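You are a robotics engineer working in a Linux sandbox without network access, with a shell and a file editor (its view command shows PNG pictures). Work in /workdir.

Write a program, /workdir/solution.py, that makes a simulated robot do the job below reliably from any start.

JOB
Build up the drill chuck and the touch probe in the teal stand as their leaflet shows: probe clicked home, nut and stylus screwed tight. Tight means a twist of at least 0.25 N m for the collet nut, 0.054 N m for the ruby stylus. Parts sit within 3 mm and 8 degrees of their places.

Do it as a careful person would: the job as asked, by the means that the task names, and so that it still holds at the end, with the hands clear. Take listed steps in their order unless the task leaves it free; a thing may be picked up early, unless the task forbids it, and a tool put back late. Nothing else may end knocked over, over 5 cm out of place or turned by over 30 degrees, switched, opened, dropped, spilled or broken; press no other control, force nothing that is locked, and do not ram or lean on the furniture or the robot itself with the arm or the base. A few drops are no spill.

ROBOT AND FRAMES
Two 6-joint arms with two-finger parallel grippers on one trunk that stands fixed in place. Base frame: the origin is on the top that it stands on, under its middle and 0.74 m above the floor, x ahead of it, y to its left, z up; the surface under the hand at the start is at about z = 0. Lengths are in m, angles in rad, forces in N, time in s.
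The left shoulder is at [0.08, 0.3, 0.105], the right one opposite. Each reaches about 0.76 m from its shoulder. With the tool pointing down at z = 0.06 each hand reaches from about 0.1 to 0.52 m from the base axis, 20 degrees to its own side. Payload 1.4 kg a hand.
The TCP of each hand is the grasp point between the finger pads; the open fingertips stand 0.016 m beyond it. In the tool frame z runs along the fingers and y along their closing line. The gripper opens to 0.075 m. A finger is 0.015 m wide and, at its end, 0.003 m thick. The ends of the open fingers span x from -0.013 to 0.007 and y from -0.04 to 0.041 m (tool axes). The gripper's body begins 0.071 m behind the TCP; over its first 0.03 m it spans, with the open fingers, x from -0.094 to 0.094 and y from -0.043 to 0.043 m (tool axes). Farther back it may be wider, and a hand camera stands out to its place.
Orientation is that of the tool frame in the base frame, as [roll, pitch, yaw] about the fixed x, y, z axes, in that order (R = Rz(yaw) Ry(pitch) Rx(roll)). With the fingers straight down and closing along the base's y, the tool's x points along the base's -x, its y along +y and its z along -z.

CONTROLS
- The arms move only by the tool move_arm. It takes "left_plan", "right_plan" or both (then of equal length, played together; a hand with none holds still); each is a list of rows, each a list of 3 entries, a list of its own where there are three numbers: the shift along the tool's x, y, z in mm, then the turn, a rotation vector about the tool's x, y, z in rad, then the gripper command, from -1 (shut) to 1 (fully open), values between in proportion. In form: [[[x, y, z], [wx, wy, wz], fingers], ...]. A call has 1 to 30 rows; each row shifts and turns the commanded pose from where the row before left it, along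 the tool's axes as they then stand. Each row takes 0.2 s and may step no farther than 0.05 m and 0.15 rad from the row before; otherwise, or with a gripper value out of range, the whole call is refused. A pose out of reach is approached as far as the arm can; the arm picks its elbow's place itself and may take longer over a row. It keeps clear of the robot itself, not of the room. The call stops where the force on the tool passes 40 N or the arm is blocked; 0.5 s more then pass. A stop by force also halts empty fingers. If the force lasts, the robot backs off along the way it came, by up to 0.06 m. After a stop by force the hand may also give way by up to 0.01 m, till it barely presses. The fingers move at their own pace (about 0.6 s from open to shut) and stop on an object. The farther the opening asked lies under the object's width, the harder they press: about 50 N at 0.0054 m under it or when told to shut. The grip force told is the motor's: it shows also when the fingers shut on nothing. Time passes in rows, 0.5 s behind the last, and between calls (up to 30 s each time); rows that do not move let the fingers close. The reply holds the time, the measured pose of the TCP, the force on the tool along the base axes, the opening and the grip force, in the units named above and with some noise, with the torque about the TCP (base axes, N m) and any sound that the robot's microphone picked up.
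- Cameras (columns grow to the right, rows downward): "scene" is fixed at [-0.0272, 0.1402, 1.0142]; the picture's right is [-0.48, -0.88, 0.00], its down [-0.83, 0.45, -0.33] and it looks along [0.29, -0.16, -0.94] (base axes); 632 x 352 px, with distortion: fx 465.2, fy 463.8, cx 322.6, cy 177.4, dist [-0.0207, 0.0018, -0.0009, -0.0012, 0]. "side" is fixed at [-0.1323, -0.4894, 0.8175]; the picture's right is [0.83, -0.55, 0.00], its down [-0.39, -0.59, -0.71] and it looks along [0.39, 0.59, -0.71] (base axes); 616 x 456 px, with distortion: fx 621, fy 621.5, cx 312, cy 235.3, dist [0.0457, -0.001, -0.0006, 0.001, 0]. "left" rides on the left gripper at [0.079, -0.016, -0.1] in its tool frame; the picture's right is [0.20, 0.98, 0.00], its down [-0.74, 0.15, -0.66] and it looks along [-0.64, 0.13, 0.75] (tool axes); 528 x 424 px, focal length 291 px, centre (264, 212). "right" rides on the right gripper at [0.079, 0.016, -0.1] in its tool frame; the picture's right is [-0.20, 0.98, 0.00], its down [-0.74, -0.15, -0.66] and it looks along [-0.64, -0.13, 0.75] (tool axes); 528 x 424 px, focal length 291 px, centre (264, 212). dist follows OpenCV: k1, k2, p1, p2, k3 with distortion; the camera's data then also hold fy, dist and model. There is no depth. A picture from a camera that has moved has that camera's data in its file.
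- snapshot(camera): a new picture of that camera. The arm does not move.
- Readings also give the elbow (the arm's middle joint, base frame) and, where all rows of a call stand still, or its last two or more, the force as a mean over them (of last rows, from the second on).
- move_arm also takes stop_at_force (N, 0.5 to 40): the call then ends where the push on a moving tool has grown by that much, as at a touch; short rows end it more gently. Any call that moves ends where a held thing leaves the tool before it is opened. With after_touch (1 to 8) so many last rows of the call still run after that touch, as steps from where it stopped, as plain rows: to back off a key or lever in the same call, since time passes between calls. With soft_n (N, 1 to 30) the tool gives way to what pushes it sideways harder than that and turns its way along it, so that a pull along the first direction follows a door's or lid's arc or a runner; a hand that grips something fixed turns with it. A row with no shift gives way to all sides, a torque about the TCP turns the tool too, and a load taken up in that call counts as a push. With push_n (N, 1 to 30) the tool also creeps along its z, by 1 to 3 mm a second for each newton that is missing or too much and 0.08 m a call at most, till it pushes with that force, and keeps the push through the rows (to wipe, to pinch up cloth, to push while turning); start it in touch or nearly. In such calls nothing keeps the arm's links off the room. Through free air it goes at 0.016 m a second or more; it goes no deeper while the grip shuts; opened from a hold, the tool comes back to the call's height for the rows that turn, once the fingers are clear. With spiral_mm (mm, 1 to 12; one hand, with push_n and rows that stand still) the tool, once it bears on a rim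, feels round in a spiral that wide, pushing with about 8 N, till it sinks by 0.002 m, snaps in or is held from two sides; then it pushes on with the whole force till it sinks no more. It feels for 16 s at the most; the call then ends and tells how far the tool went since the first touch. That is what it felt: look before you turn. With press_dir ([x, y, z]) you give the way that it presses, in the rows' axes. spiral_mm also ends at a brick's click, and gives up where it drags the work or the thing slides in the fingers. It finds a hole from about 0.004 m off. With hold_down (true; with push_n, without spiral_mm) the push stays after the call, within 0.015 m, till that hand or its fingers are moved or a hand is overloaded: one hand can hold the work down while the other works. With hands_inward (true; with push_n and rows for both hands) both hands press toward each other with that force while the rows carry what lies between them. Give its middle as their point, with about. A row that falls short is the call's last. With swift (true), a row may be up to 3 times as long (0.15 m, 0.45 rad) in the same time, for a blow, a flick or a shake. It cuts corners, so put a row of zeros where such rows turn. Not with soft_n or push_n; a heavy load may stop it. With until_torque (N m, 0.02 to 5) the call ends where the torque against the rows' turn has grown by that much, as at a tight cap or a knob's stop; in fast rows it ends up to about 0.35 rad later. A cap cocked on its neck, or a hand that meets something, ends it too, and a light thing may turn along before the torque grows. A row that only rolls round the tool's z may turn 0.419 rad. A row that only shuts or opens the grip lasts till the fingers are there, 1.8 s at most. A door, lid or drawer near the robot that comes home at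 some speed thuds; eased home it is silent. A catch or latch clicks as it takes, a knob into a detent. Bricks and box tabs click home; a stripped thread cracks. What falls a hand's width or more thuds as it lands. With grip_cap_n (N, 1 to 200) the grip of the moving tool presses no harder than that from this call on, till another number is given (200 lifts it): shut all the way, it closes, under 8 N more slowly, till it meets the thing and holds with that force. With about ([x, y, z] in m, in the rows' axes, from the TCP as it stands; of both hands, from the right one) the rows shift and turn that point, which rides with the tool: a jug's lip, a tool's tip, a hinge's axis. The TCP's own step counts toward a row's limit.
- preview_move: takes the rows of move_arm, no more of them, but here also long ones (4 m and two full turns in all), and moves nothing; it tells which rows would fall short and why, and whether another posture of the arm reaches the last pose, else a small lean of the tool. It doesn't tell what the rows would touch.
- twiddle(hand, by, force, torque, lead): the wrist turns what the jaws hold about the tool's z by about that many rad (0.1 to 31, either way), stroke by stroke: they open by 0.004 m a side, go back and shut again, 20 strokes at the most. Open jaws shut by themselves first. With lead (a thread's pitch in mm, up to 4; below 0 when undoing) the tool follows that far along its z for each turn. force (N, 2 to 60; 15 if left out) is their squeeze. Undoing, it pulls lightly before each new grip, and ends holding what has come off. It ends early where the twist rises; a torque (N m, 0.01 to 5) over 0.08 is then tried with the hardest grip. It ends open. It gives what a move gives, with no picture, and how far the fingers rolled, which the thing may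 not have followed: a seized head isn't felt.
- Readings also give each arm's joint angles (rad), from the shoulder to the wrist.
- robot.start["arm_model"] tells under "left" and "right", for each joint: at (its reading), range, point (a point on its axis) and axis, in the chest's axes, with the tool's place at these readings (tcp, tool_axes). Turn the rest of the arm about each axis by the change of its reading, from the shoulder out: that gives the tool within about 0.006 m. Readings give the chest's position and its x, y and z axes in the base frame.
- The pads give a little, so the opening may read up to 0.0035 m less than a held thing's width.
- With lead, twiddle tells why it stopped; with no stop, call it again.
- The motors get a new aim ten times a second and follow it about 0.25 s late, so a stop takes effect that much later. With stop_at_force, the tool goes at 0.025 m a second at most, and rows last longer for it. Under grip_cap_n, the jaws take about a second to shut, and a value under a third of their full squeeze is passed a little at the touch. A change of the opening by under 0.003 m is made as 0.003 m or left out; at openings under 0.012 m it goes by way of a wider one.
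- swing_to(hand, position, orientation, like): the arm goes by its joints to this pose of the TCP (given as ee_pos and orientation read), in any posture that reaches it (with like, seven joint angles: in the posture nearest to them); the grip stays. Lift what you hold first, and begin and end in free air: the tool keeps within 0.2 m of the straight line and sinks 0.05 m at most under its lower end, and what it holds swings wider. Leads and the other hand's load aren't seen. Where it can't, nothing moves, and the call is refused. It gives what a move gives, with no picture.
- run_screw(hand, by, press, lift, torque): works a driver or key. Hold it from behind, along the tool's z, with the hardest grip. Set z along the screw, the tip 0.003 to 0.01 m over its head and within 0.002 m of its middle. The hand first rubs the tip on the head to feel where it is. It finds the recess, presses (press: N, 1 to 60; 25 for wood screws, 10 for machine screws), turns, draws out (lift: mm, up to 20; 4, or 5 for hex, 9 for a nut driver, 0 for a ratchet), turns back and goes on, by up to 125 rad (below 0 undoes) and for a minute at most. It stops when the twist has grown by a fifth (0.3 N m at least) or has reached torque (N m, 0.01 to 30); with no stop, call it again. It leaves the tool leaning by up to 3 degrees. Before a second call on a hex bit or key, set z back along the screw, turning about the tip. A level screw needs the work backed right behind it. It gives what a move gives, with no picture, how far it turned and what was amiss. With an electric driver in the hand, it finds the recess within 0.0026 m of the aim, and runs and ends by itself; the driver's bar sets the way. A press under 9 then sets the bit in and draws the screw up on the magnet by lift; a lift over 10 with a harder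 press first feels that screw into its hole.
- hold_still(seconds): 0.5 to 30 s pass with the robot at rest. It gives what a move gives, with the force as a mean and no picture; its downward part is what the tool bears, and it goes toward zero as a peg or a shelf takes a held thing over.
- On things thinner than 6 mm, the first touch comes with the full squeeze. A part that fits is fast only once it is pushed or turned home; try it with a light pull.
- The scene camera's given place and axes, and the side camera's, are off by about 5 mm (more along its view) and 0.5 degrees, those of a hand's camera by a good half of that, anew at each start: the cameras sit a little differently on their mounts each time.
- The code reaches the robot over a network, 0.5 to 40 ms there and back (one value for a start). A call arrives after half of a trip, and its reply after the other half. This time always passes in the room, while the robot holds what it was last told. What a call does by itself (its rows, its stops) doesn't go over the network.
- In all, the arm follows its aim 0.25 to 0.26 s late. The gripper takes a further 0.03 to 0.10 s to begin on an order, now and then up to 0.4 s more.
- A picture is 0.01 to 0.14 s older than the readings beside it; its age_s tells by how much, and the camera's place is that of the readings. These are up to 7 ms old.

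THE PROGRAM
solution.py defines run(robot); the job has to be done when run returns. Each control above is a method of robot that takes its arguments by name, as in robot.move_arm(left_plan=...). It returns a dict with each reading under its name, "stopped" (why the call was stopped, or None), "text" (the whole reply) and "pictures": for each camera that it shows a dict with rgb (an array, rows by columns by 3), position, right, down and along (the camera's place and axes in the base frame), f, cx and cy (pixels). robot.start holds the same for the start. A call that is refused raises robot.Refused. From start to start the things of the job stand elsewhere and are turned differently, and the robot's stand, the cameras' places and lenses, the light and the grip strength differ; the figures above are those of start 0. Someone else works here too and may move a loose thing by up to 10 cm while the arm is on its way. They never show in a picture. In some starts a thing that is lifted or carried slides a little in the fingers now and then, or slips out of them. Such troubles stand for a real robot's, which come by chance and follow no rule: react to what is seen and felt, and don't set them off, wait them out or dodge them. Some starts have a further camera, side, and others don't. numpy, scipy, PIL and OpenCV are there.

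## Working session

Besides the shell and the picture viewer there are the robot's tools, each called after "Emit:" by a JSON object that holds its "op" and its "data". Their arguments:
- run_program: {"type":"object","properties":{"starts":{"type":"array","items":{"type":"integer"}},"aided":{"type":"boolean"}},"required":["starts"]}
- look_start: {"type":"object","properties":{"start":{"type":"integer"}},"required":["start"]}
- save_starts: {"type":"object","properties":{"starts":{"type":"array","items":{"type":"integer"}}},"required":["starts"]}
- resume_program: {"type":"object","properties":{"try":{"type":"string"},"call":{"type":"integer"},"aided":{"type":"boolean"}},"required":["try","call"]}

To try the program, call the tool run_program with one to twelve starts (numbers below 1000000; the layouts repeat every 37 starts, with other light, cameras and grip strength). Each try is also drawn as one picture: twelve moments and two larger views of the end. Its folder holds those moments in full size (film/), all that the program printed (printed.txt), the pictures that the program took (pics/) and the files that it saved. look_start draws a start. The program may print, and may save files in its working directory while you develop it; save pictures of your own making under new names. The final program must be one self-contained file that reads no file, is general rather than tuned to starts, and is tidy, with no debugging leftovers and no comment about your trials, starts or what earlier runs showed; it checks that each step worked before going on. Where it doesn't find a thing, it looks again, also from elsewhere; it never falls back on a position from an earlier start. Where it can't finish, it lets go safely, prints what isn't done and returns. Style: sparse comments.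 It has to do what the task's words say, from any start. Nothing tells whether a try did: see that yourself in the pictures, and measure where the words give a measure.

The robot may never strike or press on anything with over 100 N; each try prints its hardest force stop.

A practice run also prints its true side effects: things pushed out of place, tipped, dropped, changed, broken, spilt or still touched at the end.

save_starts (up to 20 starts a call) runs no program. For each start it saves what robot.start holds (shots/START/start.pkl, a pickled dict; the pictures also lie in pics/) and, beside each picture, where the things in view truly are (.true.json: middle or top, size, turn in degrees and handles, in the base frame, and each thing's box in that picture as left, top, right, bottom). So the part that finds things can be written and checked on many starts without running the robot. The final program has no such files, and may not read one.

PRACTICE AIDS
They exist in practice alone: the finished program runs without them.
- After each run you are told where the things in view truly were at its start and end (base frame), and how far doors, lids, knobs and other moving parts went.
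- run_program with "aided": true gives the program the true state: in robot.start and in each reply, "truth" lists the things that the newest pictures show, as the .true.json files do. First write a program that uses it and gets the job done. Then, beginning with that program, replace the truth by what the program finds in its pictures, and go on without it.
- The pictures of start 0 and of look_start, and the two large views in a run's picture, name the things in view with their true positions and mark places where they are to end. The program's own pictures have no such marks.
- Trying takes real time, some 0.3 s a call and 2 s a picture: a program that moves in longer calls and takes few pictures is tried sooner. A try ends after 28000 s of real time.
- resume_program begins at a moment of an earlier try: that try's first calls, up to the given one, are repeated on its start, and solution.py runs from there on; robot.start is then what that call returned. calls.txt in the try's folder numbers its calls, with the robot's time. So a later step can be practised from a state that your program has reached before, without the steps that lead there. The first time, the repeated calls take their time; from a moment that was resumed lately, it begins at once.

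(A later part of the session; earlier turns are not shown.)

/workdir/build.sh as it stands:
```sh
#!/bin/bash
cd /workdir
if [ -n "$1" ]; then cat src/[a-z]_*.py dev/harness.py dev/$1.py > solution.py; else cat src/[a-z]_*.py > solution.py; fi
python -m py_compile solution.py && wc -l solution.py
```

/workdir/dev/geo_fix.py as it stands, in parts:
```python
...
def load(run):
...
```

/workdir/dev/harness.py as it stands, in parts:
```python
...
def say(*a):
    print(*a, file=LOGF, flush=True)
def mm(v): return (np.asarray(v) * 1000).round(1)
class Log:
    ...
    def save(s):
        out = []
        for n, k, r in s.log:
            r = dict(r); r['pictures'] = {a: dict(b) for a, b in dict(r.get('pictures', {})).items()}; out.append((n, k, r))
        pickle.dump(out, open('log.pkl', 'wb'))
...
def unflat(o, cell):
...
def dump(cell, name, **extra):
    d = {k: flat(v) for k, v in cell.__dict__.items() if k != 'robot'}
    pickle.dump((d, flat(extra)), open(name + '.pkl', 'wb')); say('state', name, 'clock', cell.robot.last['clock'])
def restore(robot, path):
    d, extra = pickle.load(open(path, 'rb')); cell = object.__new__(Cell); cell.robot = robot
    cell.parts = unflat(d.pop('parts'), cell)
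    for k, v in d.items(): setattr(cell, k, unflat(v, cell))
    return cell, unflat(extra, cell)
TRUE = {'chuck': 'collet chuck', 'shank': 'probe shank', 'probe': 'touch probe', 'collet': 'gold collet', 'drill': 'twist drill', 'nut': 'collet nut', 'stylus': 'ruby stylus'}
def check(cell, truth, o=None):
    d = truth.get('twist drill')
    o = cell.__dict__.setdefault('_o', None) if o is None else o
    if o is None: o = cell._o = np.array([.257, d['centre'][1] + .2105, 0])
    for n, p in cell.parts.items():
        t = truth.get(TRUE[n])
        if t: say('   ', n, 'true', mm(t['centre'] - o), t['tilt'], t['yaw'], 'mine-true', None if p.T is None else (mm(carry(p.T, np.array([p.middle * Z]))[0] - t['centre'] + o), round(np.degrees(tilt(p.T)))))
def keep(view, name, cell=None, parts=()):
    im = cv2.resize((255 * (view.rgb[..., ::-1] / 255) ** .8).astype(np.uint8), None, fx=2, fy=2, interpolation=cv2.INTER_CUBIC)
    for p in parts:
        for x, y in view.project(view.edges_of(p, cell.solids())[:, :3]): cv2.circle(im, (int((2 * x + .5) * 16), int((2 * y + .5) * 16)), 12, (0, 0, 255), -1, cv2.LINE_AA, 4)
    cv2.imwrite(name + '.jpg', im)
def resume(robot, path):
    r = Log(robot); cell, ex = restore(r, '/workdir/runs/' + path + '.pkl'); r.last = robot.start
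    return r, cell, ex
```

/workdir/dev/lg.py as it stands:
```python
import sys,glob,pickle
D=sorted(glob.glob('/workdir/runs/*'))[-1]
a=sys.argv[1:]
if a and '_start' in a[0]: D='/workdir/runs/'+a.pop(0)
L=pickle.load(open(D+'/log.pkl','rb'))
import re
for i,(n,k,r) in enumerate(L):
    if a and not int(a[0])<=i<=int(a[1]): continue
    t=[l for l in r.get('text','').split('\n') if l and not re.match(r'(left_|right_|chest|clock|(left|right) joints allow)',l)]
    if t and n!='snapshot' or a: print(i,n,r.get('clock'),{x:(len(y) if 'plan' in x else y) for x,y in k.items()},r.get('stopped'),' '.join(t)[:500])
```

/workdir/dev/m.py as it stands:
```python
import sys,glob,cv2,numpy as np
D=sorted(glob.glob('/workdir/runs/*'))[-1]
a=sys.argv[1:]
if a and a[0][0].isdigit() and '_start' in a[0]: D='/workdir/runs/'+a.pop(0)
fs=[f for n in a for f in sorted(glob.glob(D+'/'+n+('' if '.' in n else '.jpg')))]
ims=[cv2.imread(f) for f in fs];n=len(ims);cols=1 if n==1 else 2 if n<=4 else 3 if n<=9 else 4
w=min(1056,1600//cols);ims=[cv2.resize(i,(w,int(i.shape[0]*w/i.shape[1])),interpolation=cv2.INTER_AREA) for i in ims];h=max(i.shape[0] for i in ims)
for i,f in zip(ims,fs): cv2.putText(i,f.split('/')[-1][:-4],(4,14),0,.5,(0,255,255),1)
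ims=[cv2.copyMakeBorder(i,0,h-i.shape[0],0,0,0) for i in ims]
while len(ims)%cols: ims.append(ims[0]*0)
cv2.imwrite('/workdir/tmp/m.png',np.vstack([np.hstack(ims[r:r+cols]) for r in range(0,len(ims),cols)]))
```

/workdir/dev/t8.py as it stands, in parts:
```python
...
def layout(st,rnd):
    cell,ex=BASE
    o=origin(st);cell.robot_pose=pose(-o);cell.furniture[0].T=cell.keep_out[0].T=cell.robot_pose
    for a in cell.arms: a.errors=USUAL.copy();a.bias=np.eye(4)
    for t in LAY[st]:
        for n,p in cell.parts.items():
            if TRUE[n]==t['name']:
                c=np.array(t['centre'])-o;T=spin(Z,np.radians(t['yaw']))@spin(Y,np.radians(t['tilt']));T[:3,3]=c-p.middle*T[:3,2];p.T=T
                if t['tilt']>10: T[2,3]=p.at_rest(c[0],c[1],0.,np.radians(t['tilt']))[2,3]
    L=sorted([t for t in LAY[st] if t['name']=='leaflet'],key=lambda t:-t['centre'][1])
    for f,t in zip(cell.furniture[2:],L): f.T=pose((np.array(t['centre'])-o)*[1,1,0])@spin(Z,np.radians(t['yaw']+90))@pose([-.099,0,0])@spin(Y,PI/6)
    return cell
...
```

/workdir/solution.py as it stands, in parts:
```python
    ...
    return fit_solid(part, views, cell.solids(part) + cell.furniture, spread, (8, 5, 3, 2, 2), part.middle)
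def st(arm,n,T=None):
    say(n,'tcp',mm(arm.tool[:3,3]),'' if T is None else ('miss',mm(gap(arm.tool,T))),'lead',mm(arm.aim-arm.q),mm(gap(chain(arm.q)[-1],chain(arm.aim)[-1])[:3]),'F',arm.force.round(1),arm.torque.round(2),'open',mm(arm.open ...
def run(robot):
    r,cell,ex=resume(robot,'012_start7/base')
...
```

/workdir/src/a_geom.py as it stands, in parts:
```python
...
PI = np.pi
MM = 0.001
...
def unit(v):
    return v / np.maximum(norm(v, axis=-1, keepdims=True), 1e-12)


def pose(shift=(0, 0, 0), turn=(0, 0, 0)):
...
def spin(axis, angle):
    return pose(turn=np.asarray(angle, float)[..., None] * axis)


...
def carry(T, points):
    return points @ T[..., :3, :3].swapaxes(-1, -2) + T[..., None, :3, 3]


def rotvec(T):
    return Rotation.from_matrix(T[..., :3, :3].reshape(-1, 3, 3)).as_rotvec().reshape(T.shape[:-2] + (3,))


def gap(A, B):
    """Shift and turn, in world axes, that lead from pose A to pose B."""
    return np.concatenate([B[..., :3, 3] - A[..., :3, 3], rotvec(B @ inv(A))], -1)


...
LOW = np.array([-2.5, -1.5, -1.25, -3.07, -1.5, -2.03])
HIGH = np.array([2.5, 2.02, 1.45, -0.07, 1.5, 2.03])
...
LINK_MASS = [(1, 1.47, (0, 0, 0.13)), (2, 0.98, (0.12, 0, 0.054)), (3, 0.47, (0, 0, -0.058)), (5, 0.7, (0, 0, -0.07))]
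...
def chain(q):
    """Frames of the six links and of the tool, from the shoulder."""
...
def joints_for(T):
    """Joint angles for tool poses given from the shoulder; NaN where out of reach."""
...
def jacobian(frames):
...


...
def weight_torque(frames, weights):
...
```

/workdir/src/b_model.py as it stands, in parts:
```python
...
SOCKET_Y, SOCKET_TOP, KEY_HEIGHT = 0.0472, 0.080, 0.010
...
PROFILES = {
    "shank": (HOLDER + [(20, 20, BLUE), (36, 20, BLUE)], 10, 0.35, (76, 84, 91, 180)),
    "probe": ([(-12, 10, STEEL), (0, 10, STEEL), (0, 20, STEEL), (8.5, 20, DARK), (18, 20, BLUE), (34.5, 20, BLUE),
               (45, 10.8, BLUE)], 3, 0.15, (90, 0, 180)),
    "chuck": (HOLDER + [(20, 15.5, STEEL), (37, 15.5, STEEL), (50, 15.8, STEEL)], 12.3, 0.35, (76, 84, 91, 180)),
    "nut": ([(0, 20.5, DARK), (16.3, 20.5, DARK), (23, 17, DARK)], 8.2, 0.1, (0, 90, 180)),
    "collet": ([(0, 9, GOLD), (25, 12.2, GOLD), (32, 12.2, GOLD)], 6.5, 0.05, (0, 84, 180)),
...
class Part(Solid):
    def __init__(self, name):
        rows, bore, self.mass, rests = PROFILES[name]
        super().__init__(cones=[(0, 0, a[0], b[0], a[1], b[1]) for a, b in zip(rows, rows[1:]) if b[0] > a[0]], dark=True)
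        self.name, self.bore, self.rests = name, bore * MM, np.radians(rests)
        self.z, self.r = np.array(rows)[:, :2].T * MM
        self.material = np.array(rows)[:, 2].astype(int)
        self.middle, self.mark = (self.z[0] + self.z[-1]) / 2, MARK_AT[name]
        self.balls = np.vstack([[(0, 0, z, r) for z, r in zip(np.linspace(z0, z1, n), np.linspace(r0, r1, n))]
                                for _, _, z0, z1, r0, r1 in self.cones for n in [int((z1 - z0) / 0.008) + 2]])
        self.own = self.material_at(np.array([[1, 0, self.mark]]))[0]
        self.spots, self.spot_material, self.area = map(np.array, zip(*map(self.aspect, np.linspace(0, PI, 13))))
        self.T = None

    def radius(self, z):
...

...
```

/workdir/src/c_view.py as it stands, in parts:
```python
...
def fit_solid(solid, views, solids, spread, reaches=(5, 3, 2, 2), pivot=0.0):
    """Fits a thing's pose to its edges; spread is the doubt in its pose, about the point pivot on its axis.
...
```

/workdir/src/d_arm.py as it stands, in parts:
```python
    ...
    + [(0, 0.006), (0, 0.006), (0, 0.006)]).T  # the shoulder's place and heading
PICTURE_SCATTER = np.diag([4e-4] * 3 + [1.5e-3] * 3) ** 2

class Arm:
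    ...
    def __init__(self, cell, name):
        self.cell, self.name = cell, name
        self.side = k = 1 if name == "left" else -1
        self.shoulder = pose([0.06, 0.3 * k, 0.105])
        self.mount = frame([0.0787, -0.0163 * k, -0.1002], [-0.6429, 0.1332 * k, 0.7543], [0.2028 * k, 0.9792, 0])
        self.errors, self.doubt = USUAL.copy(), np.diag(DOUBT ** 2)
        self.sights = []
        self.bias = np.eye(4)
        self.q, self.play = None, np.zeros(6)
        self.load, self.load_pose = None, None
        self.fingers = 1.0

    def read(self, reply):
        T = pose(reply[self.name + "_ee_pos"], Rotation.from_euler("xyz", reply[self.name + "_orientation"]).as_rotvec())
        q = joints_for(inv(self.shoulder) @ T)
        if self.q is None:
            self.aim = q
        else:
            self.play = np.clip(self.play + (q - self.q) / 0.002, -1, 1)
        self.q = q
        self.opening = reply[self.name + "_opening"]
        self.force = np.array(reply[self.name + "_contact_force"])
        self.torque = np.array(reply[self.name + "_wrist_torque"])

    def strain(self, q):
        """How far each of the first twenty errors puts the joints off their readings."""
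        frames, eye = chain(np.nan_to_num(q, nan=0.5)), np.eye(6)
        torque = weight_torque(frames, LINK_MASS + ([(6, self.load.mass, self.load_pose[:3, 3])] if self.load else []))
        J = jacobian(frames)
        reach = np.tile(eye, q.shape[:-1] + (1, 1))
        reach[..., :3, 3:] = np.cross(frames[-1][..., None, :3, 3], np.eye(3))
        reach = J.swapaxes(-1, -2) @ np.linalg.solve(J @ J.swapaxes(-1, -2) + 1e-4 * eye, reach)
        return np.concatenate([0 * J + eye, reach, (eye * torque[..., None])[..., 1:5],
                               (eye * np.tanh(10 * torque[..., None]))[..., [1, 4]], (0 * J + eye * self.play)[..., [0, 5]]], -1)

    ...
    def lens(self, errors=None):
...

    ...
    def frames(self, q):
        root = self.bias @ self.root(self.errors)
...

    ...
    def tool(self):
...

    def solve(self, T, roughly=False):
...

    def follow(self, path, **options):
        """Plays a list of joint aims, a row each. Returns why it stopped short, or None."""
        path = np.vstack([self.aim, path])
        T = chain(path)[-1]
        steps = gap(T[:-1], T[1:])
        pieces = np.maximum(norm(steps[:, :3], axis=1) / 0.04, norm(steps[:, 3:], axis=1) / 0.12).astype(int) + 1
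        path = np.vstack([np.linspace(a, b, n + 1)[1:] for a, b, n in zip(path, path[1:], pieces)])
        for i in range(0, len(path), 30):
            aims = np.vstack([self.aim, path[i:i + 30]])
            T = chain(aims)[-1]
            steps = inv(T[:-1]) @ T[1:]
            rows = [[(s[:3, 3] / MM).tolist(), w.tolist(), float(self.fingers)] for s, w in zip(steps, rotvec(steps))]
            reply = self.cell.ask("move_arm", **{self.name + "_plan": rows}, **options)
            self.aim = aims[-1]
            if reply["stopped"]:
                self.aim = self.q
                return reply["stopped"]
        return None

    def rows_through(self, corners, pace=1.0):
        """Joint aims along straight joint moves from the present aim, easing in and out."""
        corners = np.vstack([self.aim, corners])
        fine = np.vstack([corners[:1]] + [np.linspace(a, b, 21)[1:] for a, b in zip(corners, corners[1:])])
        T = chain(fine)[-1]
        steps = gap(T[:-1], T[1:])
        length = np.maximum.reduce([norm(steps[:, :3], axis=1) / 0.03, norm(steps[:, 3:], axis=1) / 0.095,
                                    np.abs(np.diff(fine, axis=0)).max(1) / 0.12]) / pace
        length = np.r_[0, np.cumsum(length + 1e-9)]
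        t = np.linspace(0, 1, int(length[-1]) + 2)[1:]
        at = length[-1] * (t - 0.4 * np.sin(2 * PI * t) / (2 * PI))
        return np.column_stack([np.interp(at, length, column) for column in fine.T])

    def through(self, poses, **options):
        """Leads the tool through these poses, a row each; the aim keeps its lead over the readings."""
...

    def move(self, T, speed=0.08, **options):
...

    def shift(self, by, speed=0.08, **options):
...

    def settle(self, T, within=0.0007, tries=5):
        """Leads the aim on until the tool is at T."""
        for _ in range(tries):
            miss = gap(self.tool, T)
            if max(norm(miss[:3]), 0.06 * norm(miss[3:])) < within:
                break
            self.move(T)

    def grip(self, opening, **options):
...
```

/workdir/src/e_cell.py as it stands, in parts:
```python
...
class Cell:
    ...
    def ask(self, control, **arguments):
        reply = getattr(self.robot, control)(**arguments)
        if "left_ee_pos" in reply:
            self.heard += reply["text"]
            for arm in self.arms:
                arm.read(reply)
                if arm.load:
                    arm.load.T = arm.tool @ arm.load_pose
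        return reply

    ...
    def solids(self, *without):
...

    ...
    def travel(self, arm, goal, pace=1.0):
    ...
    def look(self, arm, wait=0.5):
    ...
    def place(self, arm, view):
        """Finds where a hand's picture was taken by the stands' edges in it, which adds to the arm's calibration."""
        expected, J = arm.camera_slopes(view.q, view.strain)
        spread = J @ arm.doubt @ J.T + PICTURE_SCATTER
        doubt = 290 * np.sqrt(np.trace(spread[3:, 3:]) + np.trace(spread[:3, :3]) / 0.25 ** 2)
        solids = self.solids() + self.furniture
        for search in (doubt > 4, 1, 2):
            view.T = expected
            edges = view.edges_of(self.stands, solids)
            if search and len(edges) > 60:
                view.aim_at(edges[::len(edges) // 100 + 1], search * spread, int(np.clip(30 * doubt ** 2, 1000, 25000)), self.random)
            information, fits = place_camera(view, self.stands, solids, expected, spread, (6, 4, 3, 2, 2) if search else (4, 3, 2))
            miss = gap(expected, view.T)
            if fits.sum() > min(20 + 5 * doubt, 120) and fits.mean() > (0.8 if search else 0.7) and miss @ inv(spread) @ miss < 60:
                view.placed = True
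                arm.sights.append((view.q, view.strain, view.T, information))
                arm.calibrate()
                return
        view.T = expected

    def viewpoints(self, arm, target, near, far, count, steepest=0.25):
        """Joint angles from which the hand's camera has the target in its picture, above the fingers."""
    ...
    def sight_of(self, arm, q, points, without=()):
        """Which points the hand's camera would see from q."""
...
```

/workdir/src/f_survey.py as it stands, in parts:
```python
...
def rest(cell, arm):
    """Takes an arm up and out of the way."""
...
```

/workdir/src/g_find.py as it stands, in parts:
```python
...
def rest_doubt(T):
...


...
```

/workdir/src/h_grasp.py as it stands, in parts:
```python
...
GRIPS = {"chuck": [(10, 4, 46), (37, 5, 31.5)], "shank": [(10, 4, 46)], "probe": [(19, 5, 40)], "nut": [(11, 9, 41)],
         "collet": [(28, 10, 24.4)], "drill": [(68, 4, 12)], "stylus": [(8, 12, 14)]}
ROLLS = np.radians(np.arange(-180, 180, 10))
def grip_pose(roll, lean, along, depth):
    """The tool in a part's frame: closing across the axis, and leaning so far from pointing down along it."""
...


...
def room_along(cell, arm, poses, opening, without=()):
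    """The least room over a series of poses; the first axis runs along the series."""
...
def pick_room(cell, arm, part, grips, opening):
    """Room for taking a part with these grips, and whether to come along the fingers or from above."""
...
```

```bash
cd /workdir; cat > dev/t11.py <<'E'
exec(open('/workdir/dev/lib.py').read())
L=pickle.load(open('/workdir/runs/016_start7/log.pkl','rb'))
cell,ex=restore(None,'/workdir/runs/012_start7/base.pkl');arm=cell.arms[0]
A=chain(arm.aim)[-1]
for n,k,r in L[1:20]:
    if 'left_plan' in k:
        for s,w,f in k['left_plan']: A=A@pose(np.array(s)*MM,w)
    if 'clock' not in r: continue
    arm.read(r);aim=joints_for(A);J=jacobian(chain(arm.q))
    tau=-J.T@np.r_[arm.force,arm.torque]
    print(n[:4],mm(aim-arm.q),tau.round(2))
E
python dev/t11.py
```

```text
move [-3.2 -2.  -2.5  2.5 -0.9  4.6] [ 0.33 -0.23 -0.4  -0.13  0.25 -0.06]
move [  8.3   1.5  12.8 -18.   -1.  -11.4] [-0.01 -0.21 -0.23  0.06  0.11 -0.05]
move [ 7.7  4.6  6.8 -0.3 -4.2 -9.8] [ 0.3   0.25  0.93  0.53  0.02 -0.03]
hold [ 7.8  4.1  7.3 -0.3 -4.2 -9.9] [ 0.2   0.07  0.   -0.05  0.17 -0.07]
move [-1.6 -2.1 10.3 -6.9  6.9 -2.9] [ 0.13  0.2   0.39 -0.08  0.01 -0.01]
move [-3.4 -9.4  8.7 -2.7  5.4  3.7] [-0.08  0.12  0.25 -0.04 -0.15  0.05]
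move [-1.2 -7.4  6.4  0.4  2.8  0.6] [ 0.4   0.09  0.78  0.62  0.28 -0.05]
move [ 4.5  6.6  8.9 -4.   3.6 -2.7] [0.4  0.23 1.07 0.43 0.2  0.01]
move [ 8.4  6.3 10.4 -2.7  4.8 -5.6] [-0.08  0.09  0.14 -0.21 -0.02  0.01]
move [ 9.7  5.9 11.9 -1.2  5.9 -7.9] [0.4  0.21 1.17 0.52 0.22 0.01]
move [ 10.8   4.4  12.9   1.9   6.9 -10. ] [0.19 0.22 0.89 0.3  0.   0.04]
move [ 11.    3.   13.    6.2   7.8 -11.1] [0.17 0.25 0.85 0.21 0.01 0.02]
move [10.   4.3 11.7  9.1  1.8 -7.5] [ 0.05  0.09  0.37  0.35 -0.01 -0.03]
move [ 5.5  3.8  7.6  8.8  3.1 -2.5] [ 0.16  0.21  0.63  0.22 -0.01  0.01]
move [  9.5  -1.5 -18.   53.4  35.6 -10.3] [-0.02 -0.49 -0.72  0.82  0.37 -0.03]
hold [  9.9  -3.1 -18.   53.2  34.4 -10.9] [-0.02 -0.48 -0.65  0.62  0.32  0.02]
move [ -1.9 -14.5 -30.3 -44.7   8.9 -12.9] [ 0.15 -0.34  1.35  1.97  0.06  0.27]
```

```bash
cd /workdir; cat >> dev/t11.py <<'E'
arm.read(L[17][2]);lp=np.array([[-0.5206,-0.0914,-0.8489,0.0261],[-0.1735,0.9848,0.0004,0.0005],[0.836,0.1475,-0.5286,0.0236],[0,0,0,1]])
print(weight_torque(chain(arm.q),[(6,1,lp[:3,3])]),L[17][2]['text'])
for n in PROFILES:
    p=Part(n);z=np.linspace(p.z[0],p.z[-1],500);a=PI*p.radius(z)**2;print(n,(a.mean()*(z[-1]-z[0])*7850).round(3),mm((a*z).sum()/a.sum()))
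E
python dev/t11.py | tail -32
```

```text
move [ 5.5  3.8  7.6  8.8  3.1 -2.5] [ 0.16  0.21  0.63  0.22 -0.01  0.01]
move [  9.5  -1.5 -18.   53.4  35.6 -10.3] [-0.02 -0.49 -0.72  0.82  0.37 -0.03]
hold [  9.9  -3.1 -18.   53.2  34.4 -10.9] [-0.02 -0.48 -0.65  0.62  0.32  0.02]
move [ -1.9 -14.5 -30.3 -44.7   8.9 -12.9] [ 0.15 -0.34  1.35  1.97  0.06  0.27]
[ 0.      0.9077  1.443  -0.9306 -0.9528  0.0965] clock: 124.7
left_ee_pos: [0.0565, 0.1445, 0.0766]
left_orientation: [2.991, -0.318, 0.393]
left_contact_force: [0.4, -0.8, -5.4]
left_mean force: [0.25, -0.46, -5.59]
left_wrist_torque: [-0.09, 0.1, -0.05]
left_opening: 0.0303
left_grasp_force: 51.5
left_joint angles: [2.103, -0.209, 0.0, 2.306, 1.208, 1.881, -0.646]
left_elbow: [0.078, 0.3301, 0.3631]
right_ee_pos: [0.2128, -0.4275, 0.2942]
right_orientation: [3.14, 0.798, 2.44]
right_contact_force: [-0.1, 0.0, -0.1]
right_mean force: [0.11, -0.04, 0.54]
right_wrist_torque: [0.03, 0.0, -0.03]
right_opening: 0.075
right_grasp_force: 0.1
right_joint angles: [-0.693, -0.599, 0.0, 1.669, 1.274, 1.576, 0.007]
right_elbow: [-0.0391, -0.218, 0.3231]
chest position: [-0.0, -0.0, 0.1051]
chest axes: [[1.0, 0.0, 0.0], [0.0, 1.0, 0.0], [0.0, 0.0, 1.0]]
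shank 0.595 4.9
probe 0.432 18.8
chuck 0.616 7.7
nut 0.227 11.0
collet 0.095 17.7
drill 0.083 46.7
stylus 0.021 15.1
```

```bash
cd /workdir; python - <<'E'
s=open('src/d_arm.py').read()
old=s[s.index('    def follow(self'):s.index('    def rows_through')]
new='''    def effort(self, frames):
        """The joint torques that bear the load and make the push."""
        push = (self.push.reshape(2, 3) @ self.cell.robot_pose[:3, :3]).ravel()
        weights = [(6, self.bearing * self.load.mass, carry(self.load_pose, self.load.centre)[0])] if self.load else []
        return push @ jacobian(frames) - weight_torque(frames, weights)

    def follow(self, path, **options):
        """Plays a list of joint aims, a row each. Returns why it stopped short, or None."""
        self.aim = path[-1]
        path = np.vstack([self.command, path + self.effort(chain(np.array(path))) / STIFFNESS])
        T = chain(path)[-1]
        steps = gap(T[:-1], T[1:])
        pieces = np.maximum(norm(steps[:, :3], axis=1) / 0.04, norm(steps[:, 3:], axis=1) / 0.12).astype(int) + 1
        path = np.vstack([np.linspace(a, b, n + 1)[1:] for a, b, n in zip(path, path[1:], pieces)]).clip(LOW - 0.02, HIGH + 0.02)
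        for i in range(0, len(path), 30):
            commands = np.vstack([self.command, path[i:i + 30]])
            T = chain(commands)[-1]
            steps = inv(T[:-1]) @ T[1:]
            rows = [[(s[:3, 3] / MM).tolist(), w.tolist(), float(self.fingers)] for s, w in zip(steps, rotvec(steps))]
            reply = self.cell.ask("move_arm", **{self.name + "_plan": rows}, **options)
            self.command = commands[-1]
            if reply["stopped"] or "out of reach" in reply["text"]:
                self.aim = self.command = self.q
                return reply["stopped"] or "out of reach"
        return None

'''
s=s.replace(old,new)
s=s.replace("            self.aim = q\n","            self.aim = self.command = q\n")
s=s.replace("self.load, self.load_pose = None, None\n","self.load, self.load_pose, self.bearing = None, None, 1.0\n        self.push = np.zeros(6)\n")
s=s.replace("torque = weight_torque(frames, LINK_MASS + ([(6, self.load.mass, self.load_pose[:3, 3])] if self.load else []))","torque = weight_torque(frames, LINK_MASS) - self.effort(frames)")
s=s.replace("PICTURE_SCATTER =","STIFFNESS = np.array([80, 80, 80, 10, 10, 10])\nPICTURE_SCATTER =")
s=s.replace("within=0.0007, tries=5","within=0.0007, tries=8")
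open('src/d_arm.py','w').write(s)
s=open('src/e_cell.py').read()
s=s.replace("        if arm.load:\n            hand =","        if arm.load and arm.load not in without:\n            hand =")
open('src/e_cell.py','w').write(s)
s=open('src/b_model.py').read()
s=s.replace("10, 0.35, (76","10, 0.5, (76").replace("12.3, 0.35,","12.3, 0.55,").replace("3, 0.15, (90","3, 0.2, (90").replace("8.2, 0.1,","8.2, 0.15,")
s=s.replace("        self.balls = np.vstack([[(0","        z = np.linspace(self.z[0], self.z[-1], 100)[1:-1]\n        self.centre = np.array([np.average(z, weights=self.radius(z) ** 2) * Z])\n        self.balls = np.vstack([[(0")
open('src/b_model.py','w').write(s)
s=open('dev/harness.py').read()
s=s.replace("    return cell, unflat(extra, cell)","""    for a in cell.arms:
        for k, v in dict(command=a.aim, bearing=1., push=np.zeros(6)).items(): a.__dict__.setdefault(k, v)
    for n, p in cell.parts.items(): p.__dict__.update({k: v for k, v in Part(n).__dict__.items() if k != 'T'})
    return cell, unflat(extra, cell)""")
s=s.replace("def check(cell, truth, o=None):","def check(cell, truth, only=None, o=None):").replace("        if t: say(","        if t and (only is None or n in only): say(")
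s+='''def st(arm,n,T=None):
    say(n,'tcp',mm(arm.tool[:3,3]),*(() if T is None else ('miss',mm(gap(arm.tool,T)))),'lag',mm(arm.aim-arm.q),mm(gap(chain(arm.q)[-1],chain(arm.aim)[-1])[:3]),'F',arm.force.round(1),'open',mm(arm.opening))
'''
open('dev/harness.py','w').write(s)
E
cat > dev/x3.py <<'E'
def refit(cell, part, views, spread):
    return fit_solid(part, views, cell.solids(part) + cell.furniture, spread, (8, 5, 3, 2, 2), part.middle)
def run(robot):
    r,cell,ex=resume(robot,'012_start7/base')
    def inhand(n):
        v=cell.look(arm);T0=p.T;say(v.placed,np.round(refit(cell,p,[v],np.diag([.004]*3+[.08]*3)**2)[:2],2),mm(gap(T0,p.T)),mm(gap(arm.bias@inv(arm.bias)@v.T,inv(arm.bias)@v.T)));keep(v,n,cell,[p]);check(cell,r.truth,['chuck'])
        arm.load_pose=inv(arm.tool)@p.T;say('inhand',mm(arm.load_pose[:3,3]),arm.load_pose[:3,2])
    try:
        arm=cell.arms[0];p=cell.parts['chuck'];along,depth,w=np.array(GRIPS['chuck'][1])*MM;lean=np.radians(65)
        G=grip_pose(ROLLS,lean,along,depth);room,above=pick_room(cell,arm,p,G,w+.012);i=room.argmax();say(room[i],above[i],ROLLS[i]);g=G[i]
        T=p.T@g;pre=pose(.05*Z)@T if above[i] else T@pose(-.05*Z)
        arm.grip(w+.012);assert cell.travel(arm,arm.solve(pre))
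        v=cell.look(arm);refit(cell,p,[v],rest_doubt(p.T))
        T=p.T@g;arm.move(T@pose(-.012*Z));arm.settle(T@pose(-.012*Z));arm.move(T,.04);arm.settle(T);st(arm,'at',T)
        arm.grip(0);st(arm,'shut',T)
        arm.load,arm.load_pose=p,inv(g);say('inhand',mm(arm.load_pose[:3,3]),arm.load_pose[:3,2])
        T1=pose(.06*Z)@arm.tool;arm.move(T1,.05);st(arm,'up',T1)
        inhand('a')
        seat=pose([0,SOCKET_Y,.081]);P=seat@spin(Z,ROLLS)
        room=room_along(cell,arm,np.array([pose(u*Z)@P@inv(arm.load_pose) for u in(.01,.05,.09)]),w+.01,(p,));say(mm(room[room>0]))
        P=P[np.convolve(np.tile(room.clip(-.01),3),np.ones(5),'same')[36:72].argmax()]
        T=pose(.09*Z)@P@inv(arm.load_pose);assert cell.travel(arm,arm.solve(T),.7);st(arm,'over',T);say(arm.q,arm.effort(chain(arm.q)));arm.settle(T);st(arm,'over',T)
        inhand('b');cell.ask('hold_still',seconds=10);inhand('c')
        dump(cell,'over',P=P);print(len(r.log)-1)
        for u in (.09,.07,.05,.03,.02,.015,.01,.005,0,-.005):
            T=pose(u*Z)@P@inv(arm.load_pose)
            if u>.012: arm.move(T,.04);arm.settle(T,.001,3)
            else: arm.shift(-.005*Z,.03)
            st(arm,u,T)
        inhand('d')
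    finally:
        r.save()
E
./build.sh x3
```

```text
1259 solution.py
```

Emit:
{"op": "resume_program", "data": {"try": "012_start7", "call": 53, "aided": true}}

```text
start 7: the program ran to its end; ended at 174 s after 55 calls; force stops 0; side effects: tp chuck is still touched; picture: runs/017_start7/film.png
truly, at the start (base frame, m): collet chuck middle [0.123, 0.165, 0.022], turned -162.0 degrees; gold collet middle [0.175, -0.013, 0.016], turned -99.0 degrees; twist drill middle [0.199, -0.19, 0.052], turned -90.0 degrees; probe shank middle [0.352, -0.011, 0.02], turned 27.0 degrees; collet nut middle [0.251, -0.143, 0.032], turned -82.0 degrees; touch probe middle [0.346, 0.11, 0.02], turned -102.0 degrees; ruby stylus middle [0.261, -0.19, 0.047], turned -90.0 degrees; brass wedge middle [0.303, -0.269, 0.016], turned -87.0 degrees; aluminium billet middle [0.301, -0.35, 0.018], turned -2.0 degrees; sliding jaw middle [0.21, -0.288, 0.011], turned -92.0 degrees; fixed jaw middle [0.21, -0.352, 0.011], turned -92.0 degrees; leaflet middle [0.514, -0.53, 0.133], turned -90.0 degrees; leaflet middle [0.525, 0.006, 0.133], turned -92.0 degrees; aluminium billet middle [0.301, -0.71, 0.018], turned 2.0 degrees
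truly, at the end (base frame, m): collet chuck middle [0.258, 0.065, 0.08], turned -41.0 degrees; gold collet middle [0.175, -0.013, 0.016], turned -99.0 degrees; twist drill middle [0.199, -0.19, 0.052], turned -90.0 degrees; probe shank middle [0.352, -0.011, 0.02], turned 27.0 degrees; collet nut middle [0.251, -0.143, 0.032], turned -82.0 degrees; touch probe middle [0.346, 0.11, 0.02], turned -102.0 degrees; ruby stylus middle [0.261, -0.19, 0.047], turned -90.0 degrees; leaflet middle [0.525, 0.006, 0.133], turned -92.0 degrees; fixed jaw middle [0.21, -0.352, 0.011], turned -92.0 degrees; aluminium billet middle [0.301, -0.35, 0.018], turned -2.0 degrees; sliding jaw middle [0.21, -0.288, 0.011], turned -92.0 degrees; brass wedge middle [0.303, -0.269, 0.016], turned -87.0 degrees; leaflet middle [0.514, -0.53, 0.133], turned -90.0 degrees; fixed jaw middle [0.21, -0.708, 0.011], turned 92.0 degrees; aluminium billet middle [0.301, -0.71, 0.018], turned 2.0 degrees; sliding jaw middle [0.21, -0.772, 0.011], turned 92.0 degrees
31
```

```bash
cd /workdir; D=$(ls -d runs/* | tail -1); cat $D/dev.txt; python dev/lg.py; python dev/m.py a b c d
```

```text
0.004070975044128032 False 0.17453292519943295
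at tcp [-177.1  131.6   28. ] miss [-0.1  0.6  0.2  2.7  0.5  4.3] lag [ 9.   9.9  1.4 16.1 -0.5  4.3] [ 3.7  4.2 -0.2] F [ 0.  -2.5 -1. ] open 43.8
shut tcp [-176.6  132.6   28.1] miss [-0.6 -0.3  0.1 -4.3  3.   1.6] lag [ 5.8  6.   2.4 11.4  1.2  3.7] [ 2.9  3.2 -0.1] F [-0.4 -0.1 -0.7] open 30.6
inhand [30.5 -0.  20.6] [-0.9063 -0.     -0.4226]
up tcp [-174.1  135.9   87.6] miss [ -3.2  -3.1  -0.5 -14.4  18.2  -8.7] lag [ 2.1 -1.  -1.6 -2.5 -5.5 -3.8] [-0.8 -0.5 -0.2] F [ 0.1  0.6 -7.7] open 30.0
True [  0.61 176.  ] [ -1.1  -1.8  -6.5 -45.4 134.  -21.5] [-0.2 -0.1  0.   1.4 -0.2 -1.4]
    chuck true [-132.   146.5   73. ] 79 -136.0 mine-true (array([0.2, 1.7, 1.4]), 83)
inhand [26.1  0.5 25.9] [-0.8368 -0.0044 -0.5475]
[11.4 13.6 17.  17.  18.1 23.6 23.5 23.9 23.4 22.6 19.3 15.9 14.3]
over tcp [ -7.6  49.5 212.9] miss [ 1.7  2.2 -5.9 24.1 14.8  6.6] lag [ 6.1 14.8 -1.4 14.7 -2.8 -2.3] [ 1.   1.1 -6.3] F [ 0.  -0.5 -2.7] open 30.0
[-1.0129 -0.6183  0.6015 -1.0623  0.2315  0.1897] [ 0.     -1.566  -2.3917 -1.0755  0.0813  0.0183]
over tcp [ -6.4  51.4 207.4] miss [ 0.6  0.2 -0.3  0.8 -0.4  2.5] lag [ 6.3  1.9 11.2  8.2 -7.1 -3.5] [-0.5  2.3 -7. ] F [ 0.  -0.9 -3.5] open 30.0
False [  0.79 178.  ] [  0.6  -0.5   0.6 -38.7 -46.4   0. ] [ 0.  0.  0.  0.  0. -0.]
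    chuck true [  0.   41.5 166. ] 4 -42.0 mine-true (array([ 0. ,  4.3, -3.4]), 3)
inhand [25.2  0.5 26.2] [-0.8022 -0.0048 -0.597 ]
False [  0.76 178.  ] [ 0.  -0.   0.  -0.1 -0.7  0.1] [ 0.  0.  0. -0. -0.  0.]
    chuck true [  0.   42.5 166. ] 4 -42.0 mine-true (array([ 0.2,  3.5, -3.7]), 3)
inhand [25.2  0.5 26.2] [-0.8018 -0.0052 -0.5975]
state over clock 155.3
0.09 tcp [ -4.7  50.5 207.6] miss [-0.1  0.3 -0.7 -0.2 -2.8  1.5] lag [-0.6 12.5 -0.7 15.9  2.4 -2. ] [-0.4  1.2 -5.9] F [-0.1  0.5 -6.7] open 30.0
0.07 tcp [ -4.5  51.6 187.3] miss [-0.3 -0.9 -0.3 -8.8 -7.6 -1.5] lag [-1.6  4.6 11.7 -0.2  5.6 -1.5] [-0.2  1.2 -6.1] F [ 1.6  0.4 -2. ] open 30.0
0.05 tcp [ -4.6  51.3 166.4] miss [-0.2 -0.5  0.5  0.7  5.3 -5.1] lag [-0.5 18.1 -4.  12.   1.5 -3. ] [ 0.2  0.2 -5.5] F [ 0.3  1.7 -5.2] open 30.0
0.03 tcp [ -5.1  50.5 146.1] miss [ 0.3  0.2  0.8 -0.4 -3.4  3.6] lag [ 5.   4.3  8.7  5.9 -7.8 -5.7] [-0.8  2.1 -6.1] F [-0.1 -0.9 -4.7] open 30.0
0.02 tcp [ -4.4  51.5 136.1] miss [-0.3 -0.7  0.8 -2.2  3.   0.1] lag [-1.6 14.8 -6.4 11.  -3.9 -2.2] [-0.8 -0.6 -3.5] F [ 0.   2.6 -5.4] open 30.0
0.015 tcp [ -5.   51.3 130.1] miss [ 0.2 -0.5  1.8 -3.9 -2.9 -0.4] lag [ -1.9  13.5  -0.8  -6.1 -12.1   1. ] [-1.1 -3.2 -2.6] F [-0.6  1.3 -6. ] open 30.0
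0.01 tcp [ -4.8  51.7 126.2] miss [ 0.1 -0.9  0.7 -6.2 -2.4 -1.1] lag [ -0.9  13.7   4.4 -13.  -13.4   2.2] [-0.9 -3.3 -3.7] F [-1.2  1.2 -2.1] open 30.0
0.005 tcp [ -4.4  52.  122. ] miss [-0.4 -1.2 -0.1 -9.  -2.6 -4.5] lag [  1.2  11.6   9.8 -19.  -16.9   0.9] [-0.9 -3.1 -4.4] F [ 0.   1.1 -1. ] open 30.0
0 tcp [ -4.1  51.7 121.6] miss [-0.6 -0.9 -4.7 -1.7  4.  -2.5] lag [  0.3  20.   18.  -25.  -15.9   4. ] [-1.3 -3.  -9.2] F [-2.3  2.7  1.5] open 30.0
-0.005 tcp [ -4.   51.6 121.1] miss [-0.8 -0.8 -9.2  9.4 13.  -2.5] lag [  1.   32.5  21.4 -26.4 -17.4   4.9] [ -1.4  -2.9 -14. ] F [-3.2  4.2  4.5] open 30.0
False [  0.64 121.  ] [-1.3  0.8 -0.  25.1 42.2 -0.1] [ 0.  0.  0. -0. -0. -0.]
    chuck true [ 1.  44.5 80. ] 1 -41.0 mine-true (array([-1.3,  4.1, -4. ]), 2)
inhand [26.1  0.3 25. ] [-0.8299  0.0025 -0.558 ]
```

View /workdir/tmp/m.png

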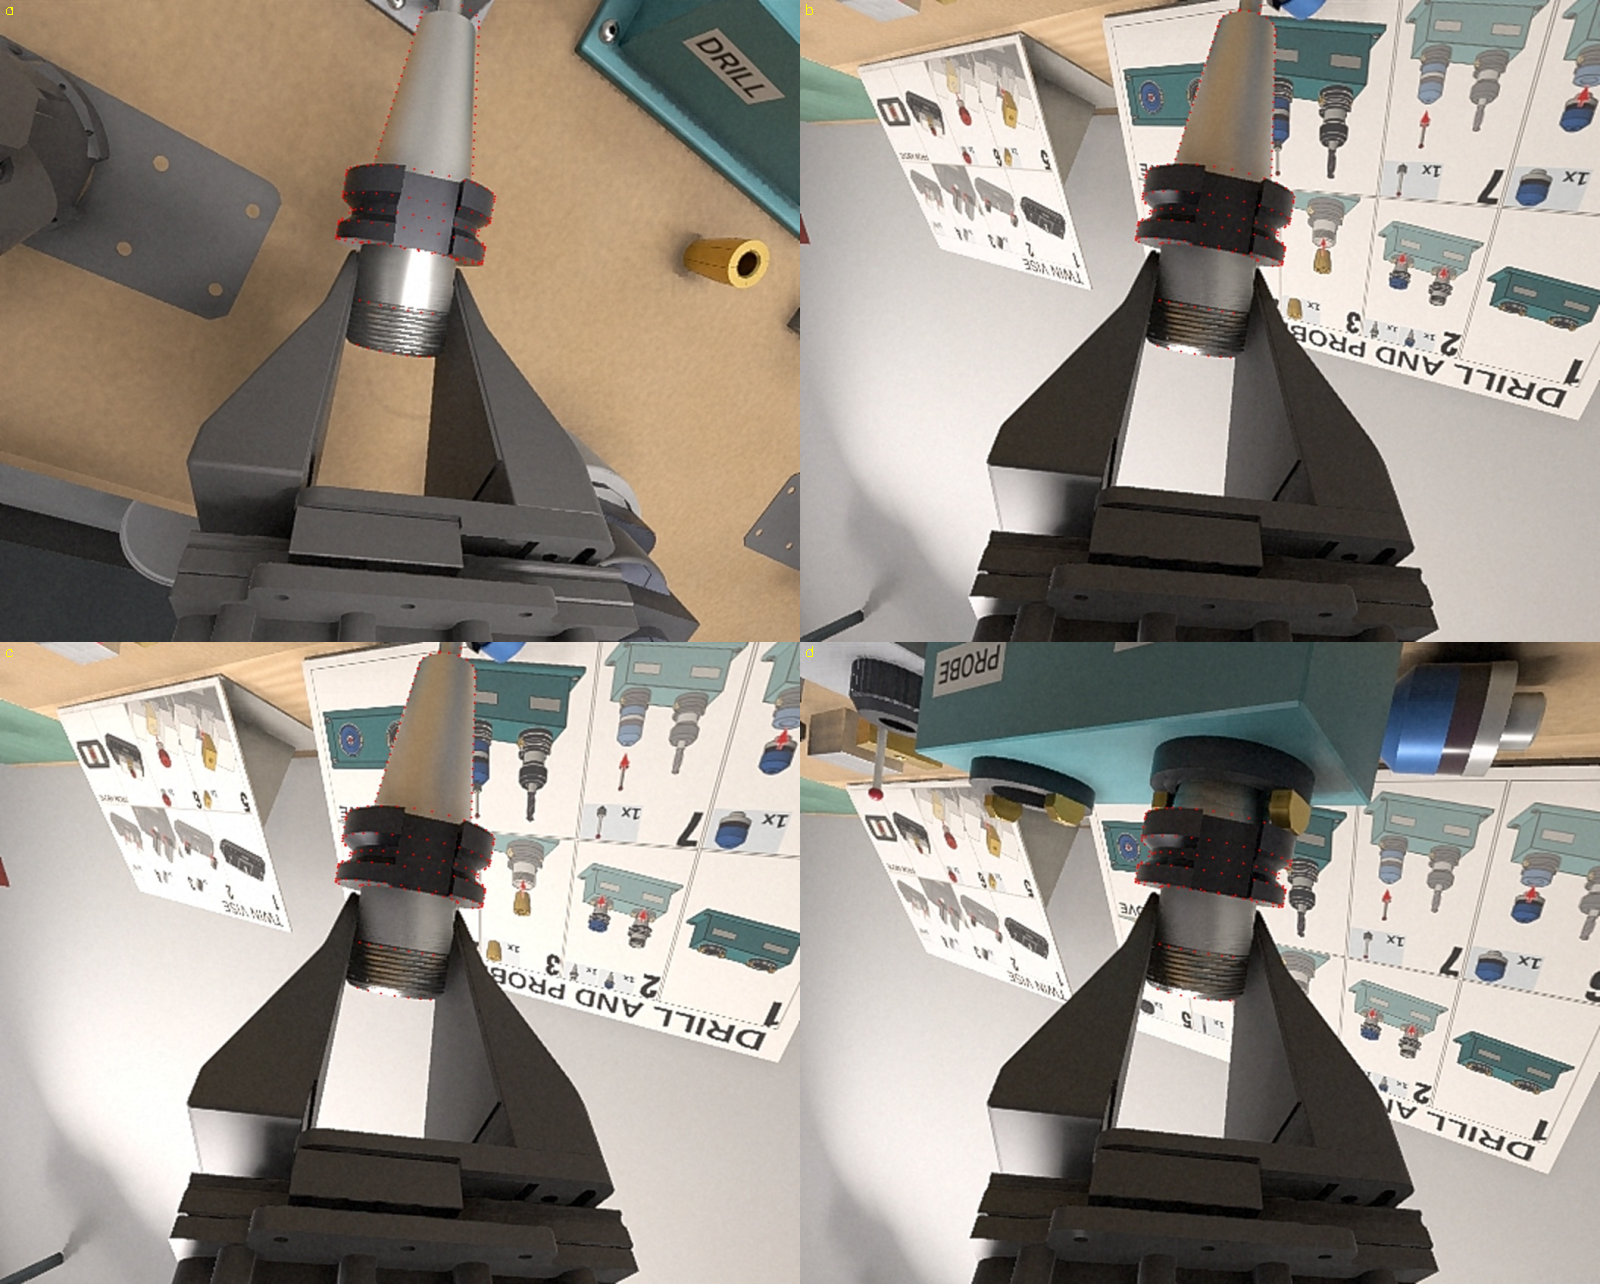

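```bash
cd /workdir; python - <<'E'
s=open('src/e_cell.py').read()
s=s.replace("""        spread = J @ arm.doubt @ J.T + PICTURE_SCATTER
        doubt = 290 * np.sqrt(np.trace(spread[3:, 3:]) + np.trace(spread[:3, :3]) / 0.25 ** 2)
""","""        spread = J @ arm.doubt @ J.T + PICTURE_SCATTER * (1 + 9 * norm(arm.effort(chain(view.q))))
        distance = np.clip(self.stands.distance(expected[None, :3, 3], 1)[0], 0.08, 0.25)
        doubt = 290 * np.sqrt(np.trace(spread[3:, 3:]) + np.trace(spread[:3, :3]) / distance ** 2)
""")
s+='''
    def observe(self, arm, points, others=(), near=0.15, without=()):
        """A placed picture of these points, from another side than the other views; None if there is none."""
        middle, marks = points.mean(0), self.stands.own_edges[::12, :3]
        q = np.vstack([self.viewpoints(arm, middle - [0, 0, down], a, b, 40, 0.1)
                       for down, a, b in ((0, near, 0.25), (0.03, 0.2, 0.33), (0.03, 0.3, 0.5))])
        if not len(q):
            return None
        rays = middle - (arm.frames(q)[-1] @ arm.lens())[:, :3, 3]
        seen = np.array([self.sight_of(arm, one, np.vstack([points, marks]), without) for one in q])
        score = seen[:, :len(points)].mean(1) ** 2 * np.minimum(seen[:, len(points):].sum(1) / 16, 1) ** 2
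        score *= (1.2 - np.abs(unit(rays)[:, 2]) ** 2) / (0.1 + norm(rays, axis=1)) / (1 + 0.1 * np.abs(q - arm.q).max(1))
        for view in others:
            score *= 1.1 - (unit(rays[:, :2]) @ unit((middle - view.eye)[:2])) ** 2
        for i in np.argsort(-score)[:4]:
            if score[i] > 0 and self.travel(arm, q[i]):
                view = self.look(arm)
                if view.placed:
                    return view
        return None
'''
open('src/e_cell.py','w').write(s)
s=open('src/b_model.py').read()
s=s.replace("10, 0.5, (76","10, 0.45, (76").replace("12.3, 0.55,","12.3, 0.48,")
open('src/b_model.py','w').write(s)
E
cat > dev/x3.py <<'E'
def refit(cell, part, views, spread):
    return fit_solid(part, views, cell.solids(part) + cell.furniture, spread, (8, 5, 3, 2, 2), part.middle)
def run(robot):
    r,cell,ex=resume(robot,'017_start7/over')
    try:
        arm,obs=cell.arms;p=cell.parts['chuck'];P=ex['P'];p.mass=.55
        own=cell.look(arm);pts=carry(p.T,np.array([[.012,0,-.05],[-.012,0,-.05],[0,.012,-.05],[0,0,-.068],[0,0,0]]))
        V=[]
        for k in range(2):
            t=time.time();v=cell.observe(obs,pts,[own]+V,without=(p,));V.append(v);T0=p.T
            say(time.time()-t,mm(v.eye),np.round(refit(cell,p,V,np.diag([.004]*3+[.05]*3)**2)[:2],2),mm(gap(T0,p.T)));keep(v,'ab'[k],cell,[p]);check(cell,r.truth,['chuck'])
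        arm.load_pose=inv(arm.tool)@p.T;say('inhand',mm(arm.load_pose[:3,3]),arm.load_pose[:3,2])
        rest(cell,obs)
        for u in (.09,.05,.02):
            T=pose(u*Z)@P@inv(arm.load_pose);arm.move(T,.04);arm.settle(T,.001,3);st(arm,u,T)
        m=arm.tool;v=cell.look(arm);say(v.placed,mm(gap(m,arm.tool)));keep(v,'c',cell,[p,cell.stands]);check(cell,r.truth,['chuck'])
        arm.shift(-.013*Z,.03);st(arm,'down');arm.bearing=0;arm.aim=arm.q;arm.push=np.array([0,0,-3.,0,0,0]);arm.follow([arm.aim]);st(arm,'push')
        c=pose([0,SOCKET_Y,0])
        for k in range(7):
            arm.through(c@spin(Z,-np.arange(1,4)*.04)@inv(c)@arm.tool);st(arm,'%.2f z %.1f'%(np.arctan2(p.T[1,0],p.T[0,0]),p.T[2,3]*1000));say('   ',arm.torque)
        arm.push*=0;arm.aim=arm.q;arm.follow([arm.aim]);st(arm,'relax')
        v=cell.look(arm);keep(v,'d',cell,[p]);check(cell,r.truth,['chuck'])
        arm.load=None;arm.grip(.043);st(arm,'open');arm.move(arm.tool@pose(-.04*Z));v=cell.look(arm);check(cell,r.truth,['chuck'])
        p.T=pose([0,SOCKET_Y,.08]);dump(cell,'seated');print(len(r.log)-1)
    finally:
        r.save()
E
./build.sh x3
```

```text
1274 solution.py
```

Emit:
{"op": "resume_program", "data": {"try": "017_start7", "call": 84, "aided": true}}

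```text
start 7: the program ran to its end; ended at 199 s after 34 calls; force stops 0; side effects: none; picture: runs/018_start7/film.png
truly, at the start (base frame, m): collet chuck middle [0.123, 0.165, 0.022], turned -162.0 degrees; gold collet middle [0.175, -0.013, 0.016], turned -99.0 degrees; twist drill middle [0.199, -0.19, 0.052], turned -90.0 degrees; probe shank middle [0.352, -0.011, 0.02], turned 27.0 degrees; collet nut middle [0.251, -0.143, 0.032], turned -82.0 degrees; touch probe middle [0.346, 0.11, 0.02], turned -102.0 degrees; ruby stylus middle [0.261, -0.19, 0.047], turned -90.0 degrees; brass wedge middle [0.303, -0.269, 0.016], turned -87.0 degrees; aluminium billet middle [0.301, -0.35, 0.018], turned -2.0 degrees; sliding jaw middle [0.21, -0.288, 0.011], turned -92.0 degrees; fixed jaw middle [0.21, -0.352, 0.011], turned -92.0 degrees; leaflet middle [0.514, -0.53, 0.133], turned -90.0 degrees; leaflet middle [0.525, 0.006, 0.133], turned -92.0 degrees; aluminium billet middle [0.301, -0.71, 0.018], turned 2.0 degrees
truly, at the end (base frame, m): collet chuck middle [0.257, 0.067, 0.071], turned -91.0 degrees; gold collet middle [0.175, -0.013, 0.016], turned -99.0 degrees; twist drill middle [0.199, -0.19, 0.052], turned -90.0 degrees; probe shank middle [0.352, -0.011, 0.02], turned 27.0 degrees; collet nut middle [0.251, -0.143, 0.032], turned -82.0 degrees; touch probe middle [0.346, 0.11, 0.02], turned -102.0 degrees; ruby stylus middle [0.261, -0.19, 0.047], turned -90.0 degrees; leaflet middle [0.525, 0.006, 0.133], turned -92.0 degrees; fixed jaw middle [0.21, -0.352, 0.011], turned -92.0 degrees; aluminium billet middle [0.301, -0.35, 0.018], turned -2.0 degrees; sliding jaw middle [0.21, -0.288, 0.011], turned -92.0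 degrees; brass wedge middle [0.303, -0.269, 0.016], turned -87.0 degrees; leaflet middle [0.514, -0.53, 0.133], turned -90.0 degrees; fixed jaw middle [0.21, -0.708, 0.011], turned 92.0 degrees; aluminium billet middle [0.301, -0.71, 0.018], turned 2.0 degrees; sliding jaw middle [0.21, -0.772, 0.011], turned 92.0 degrees
34
```

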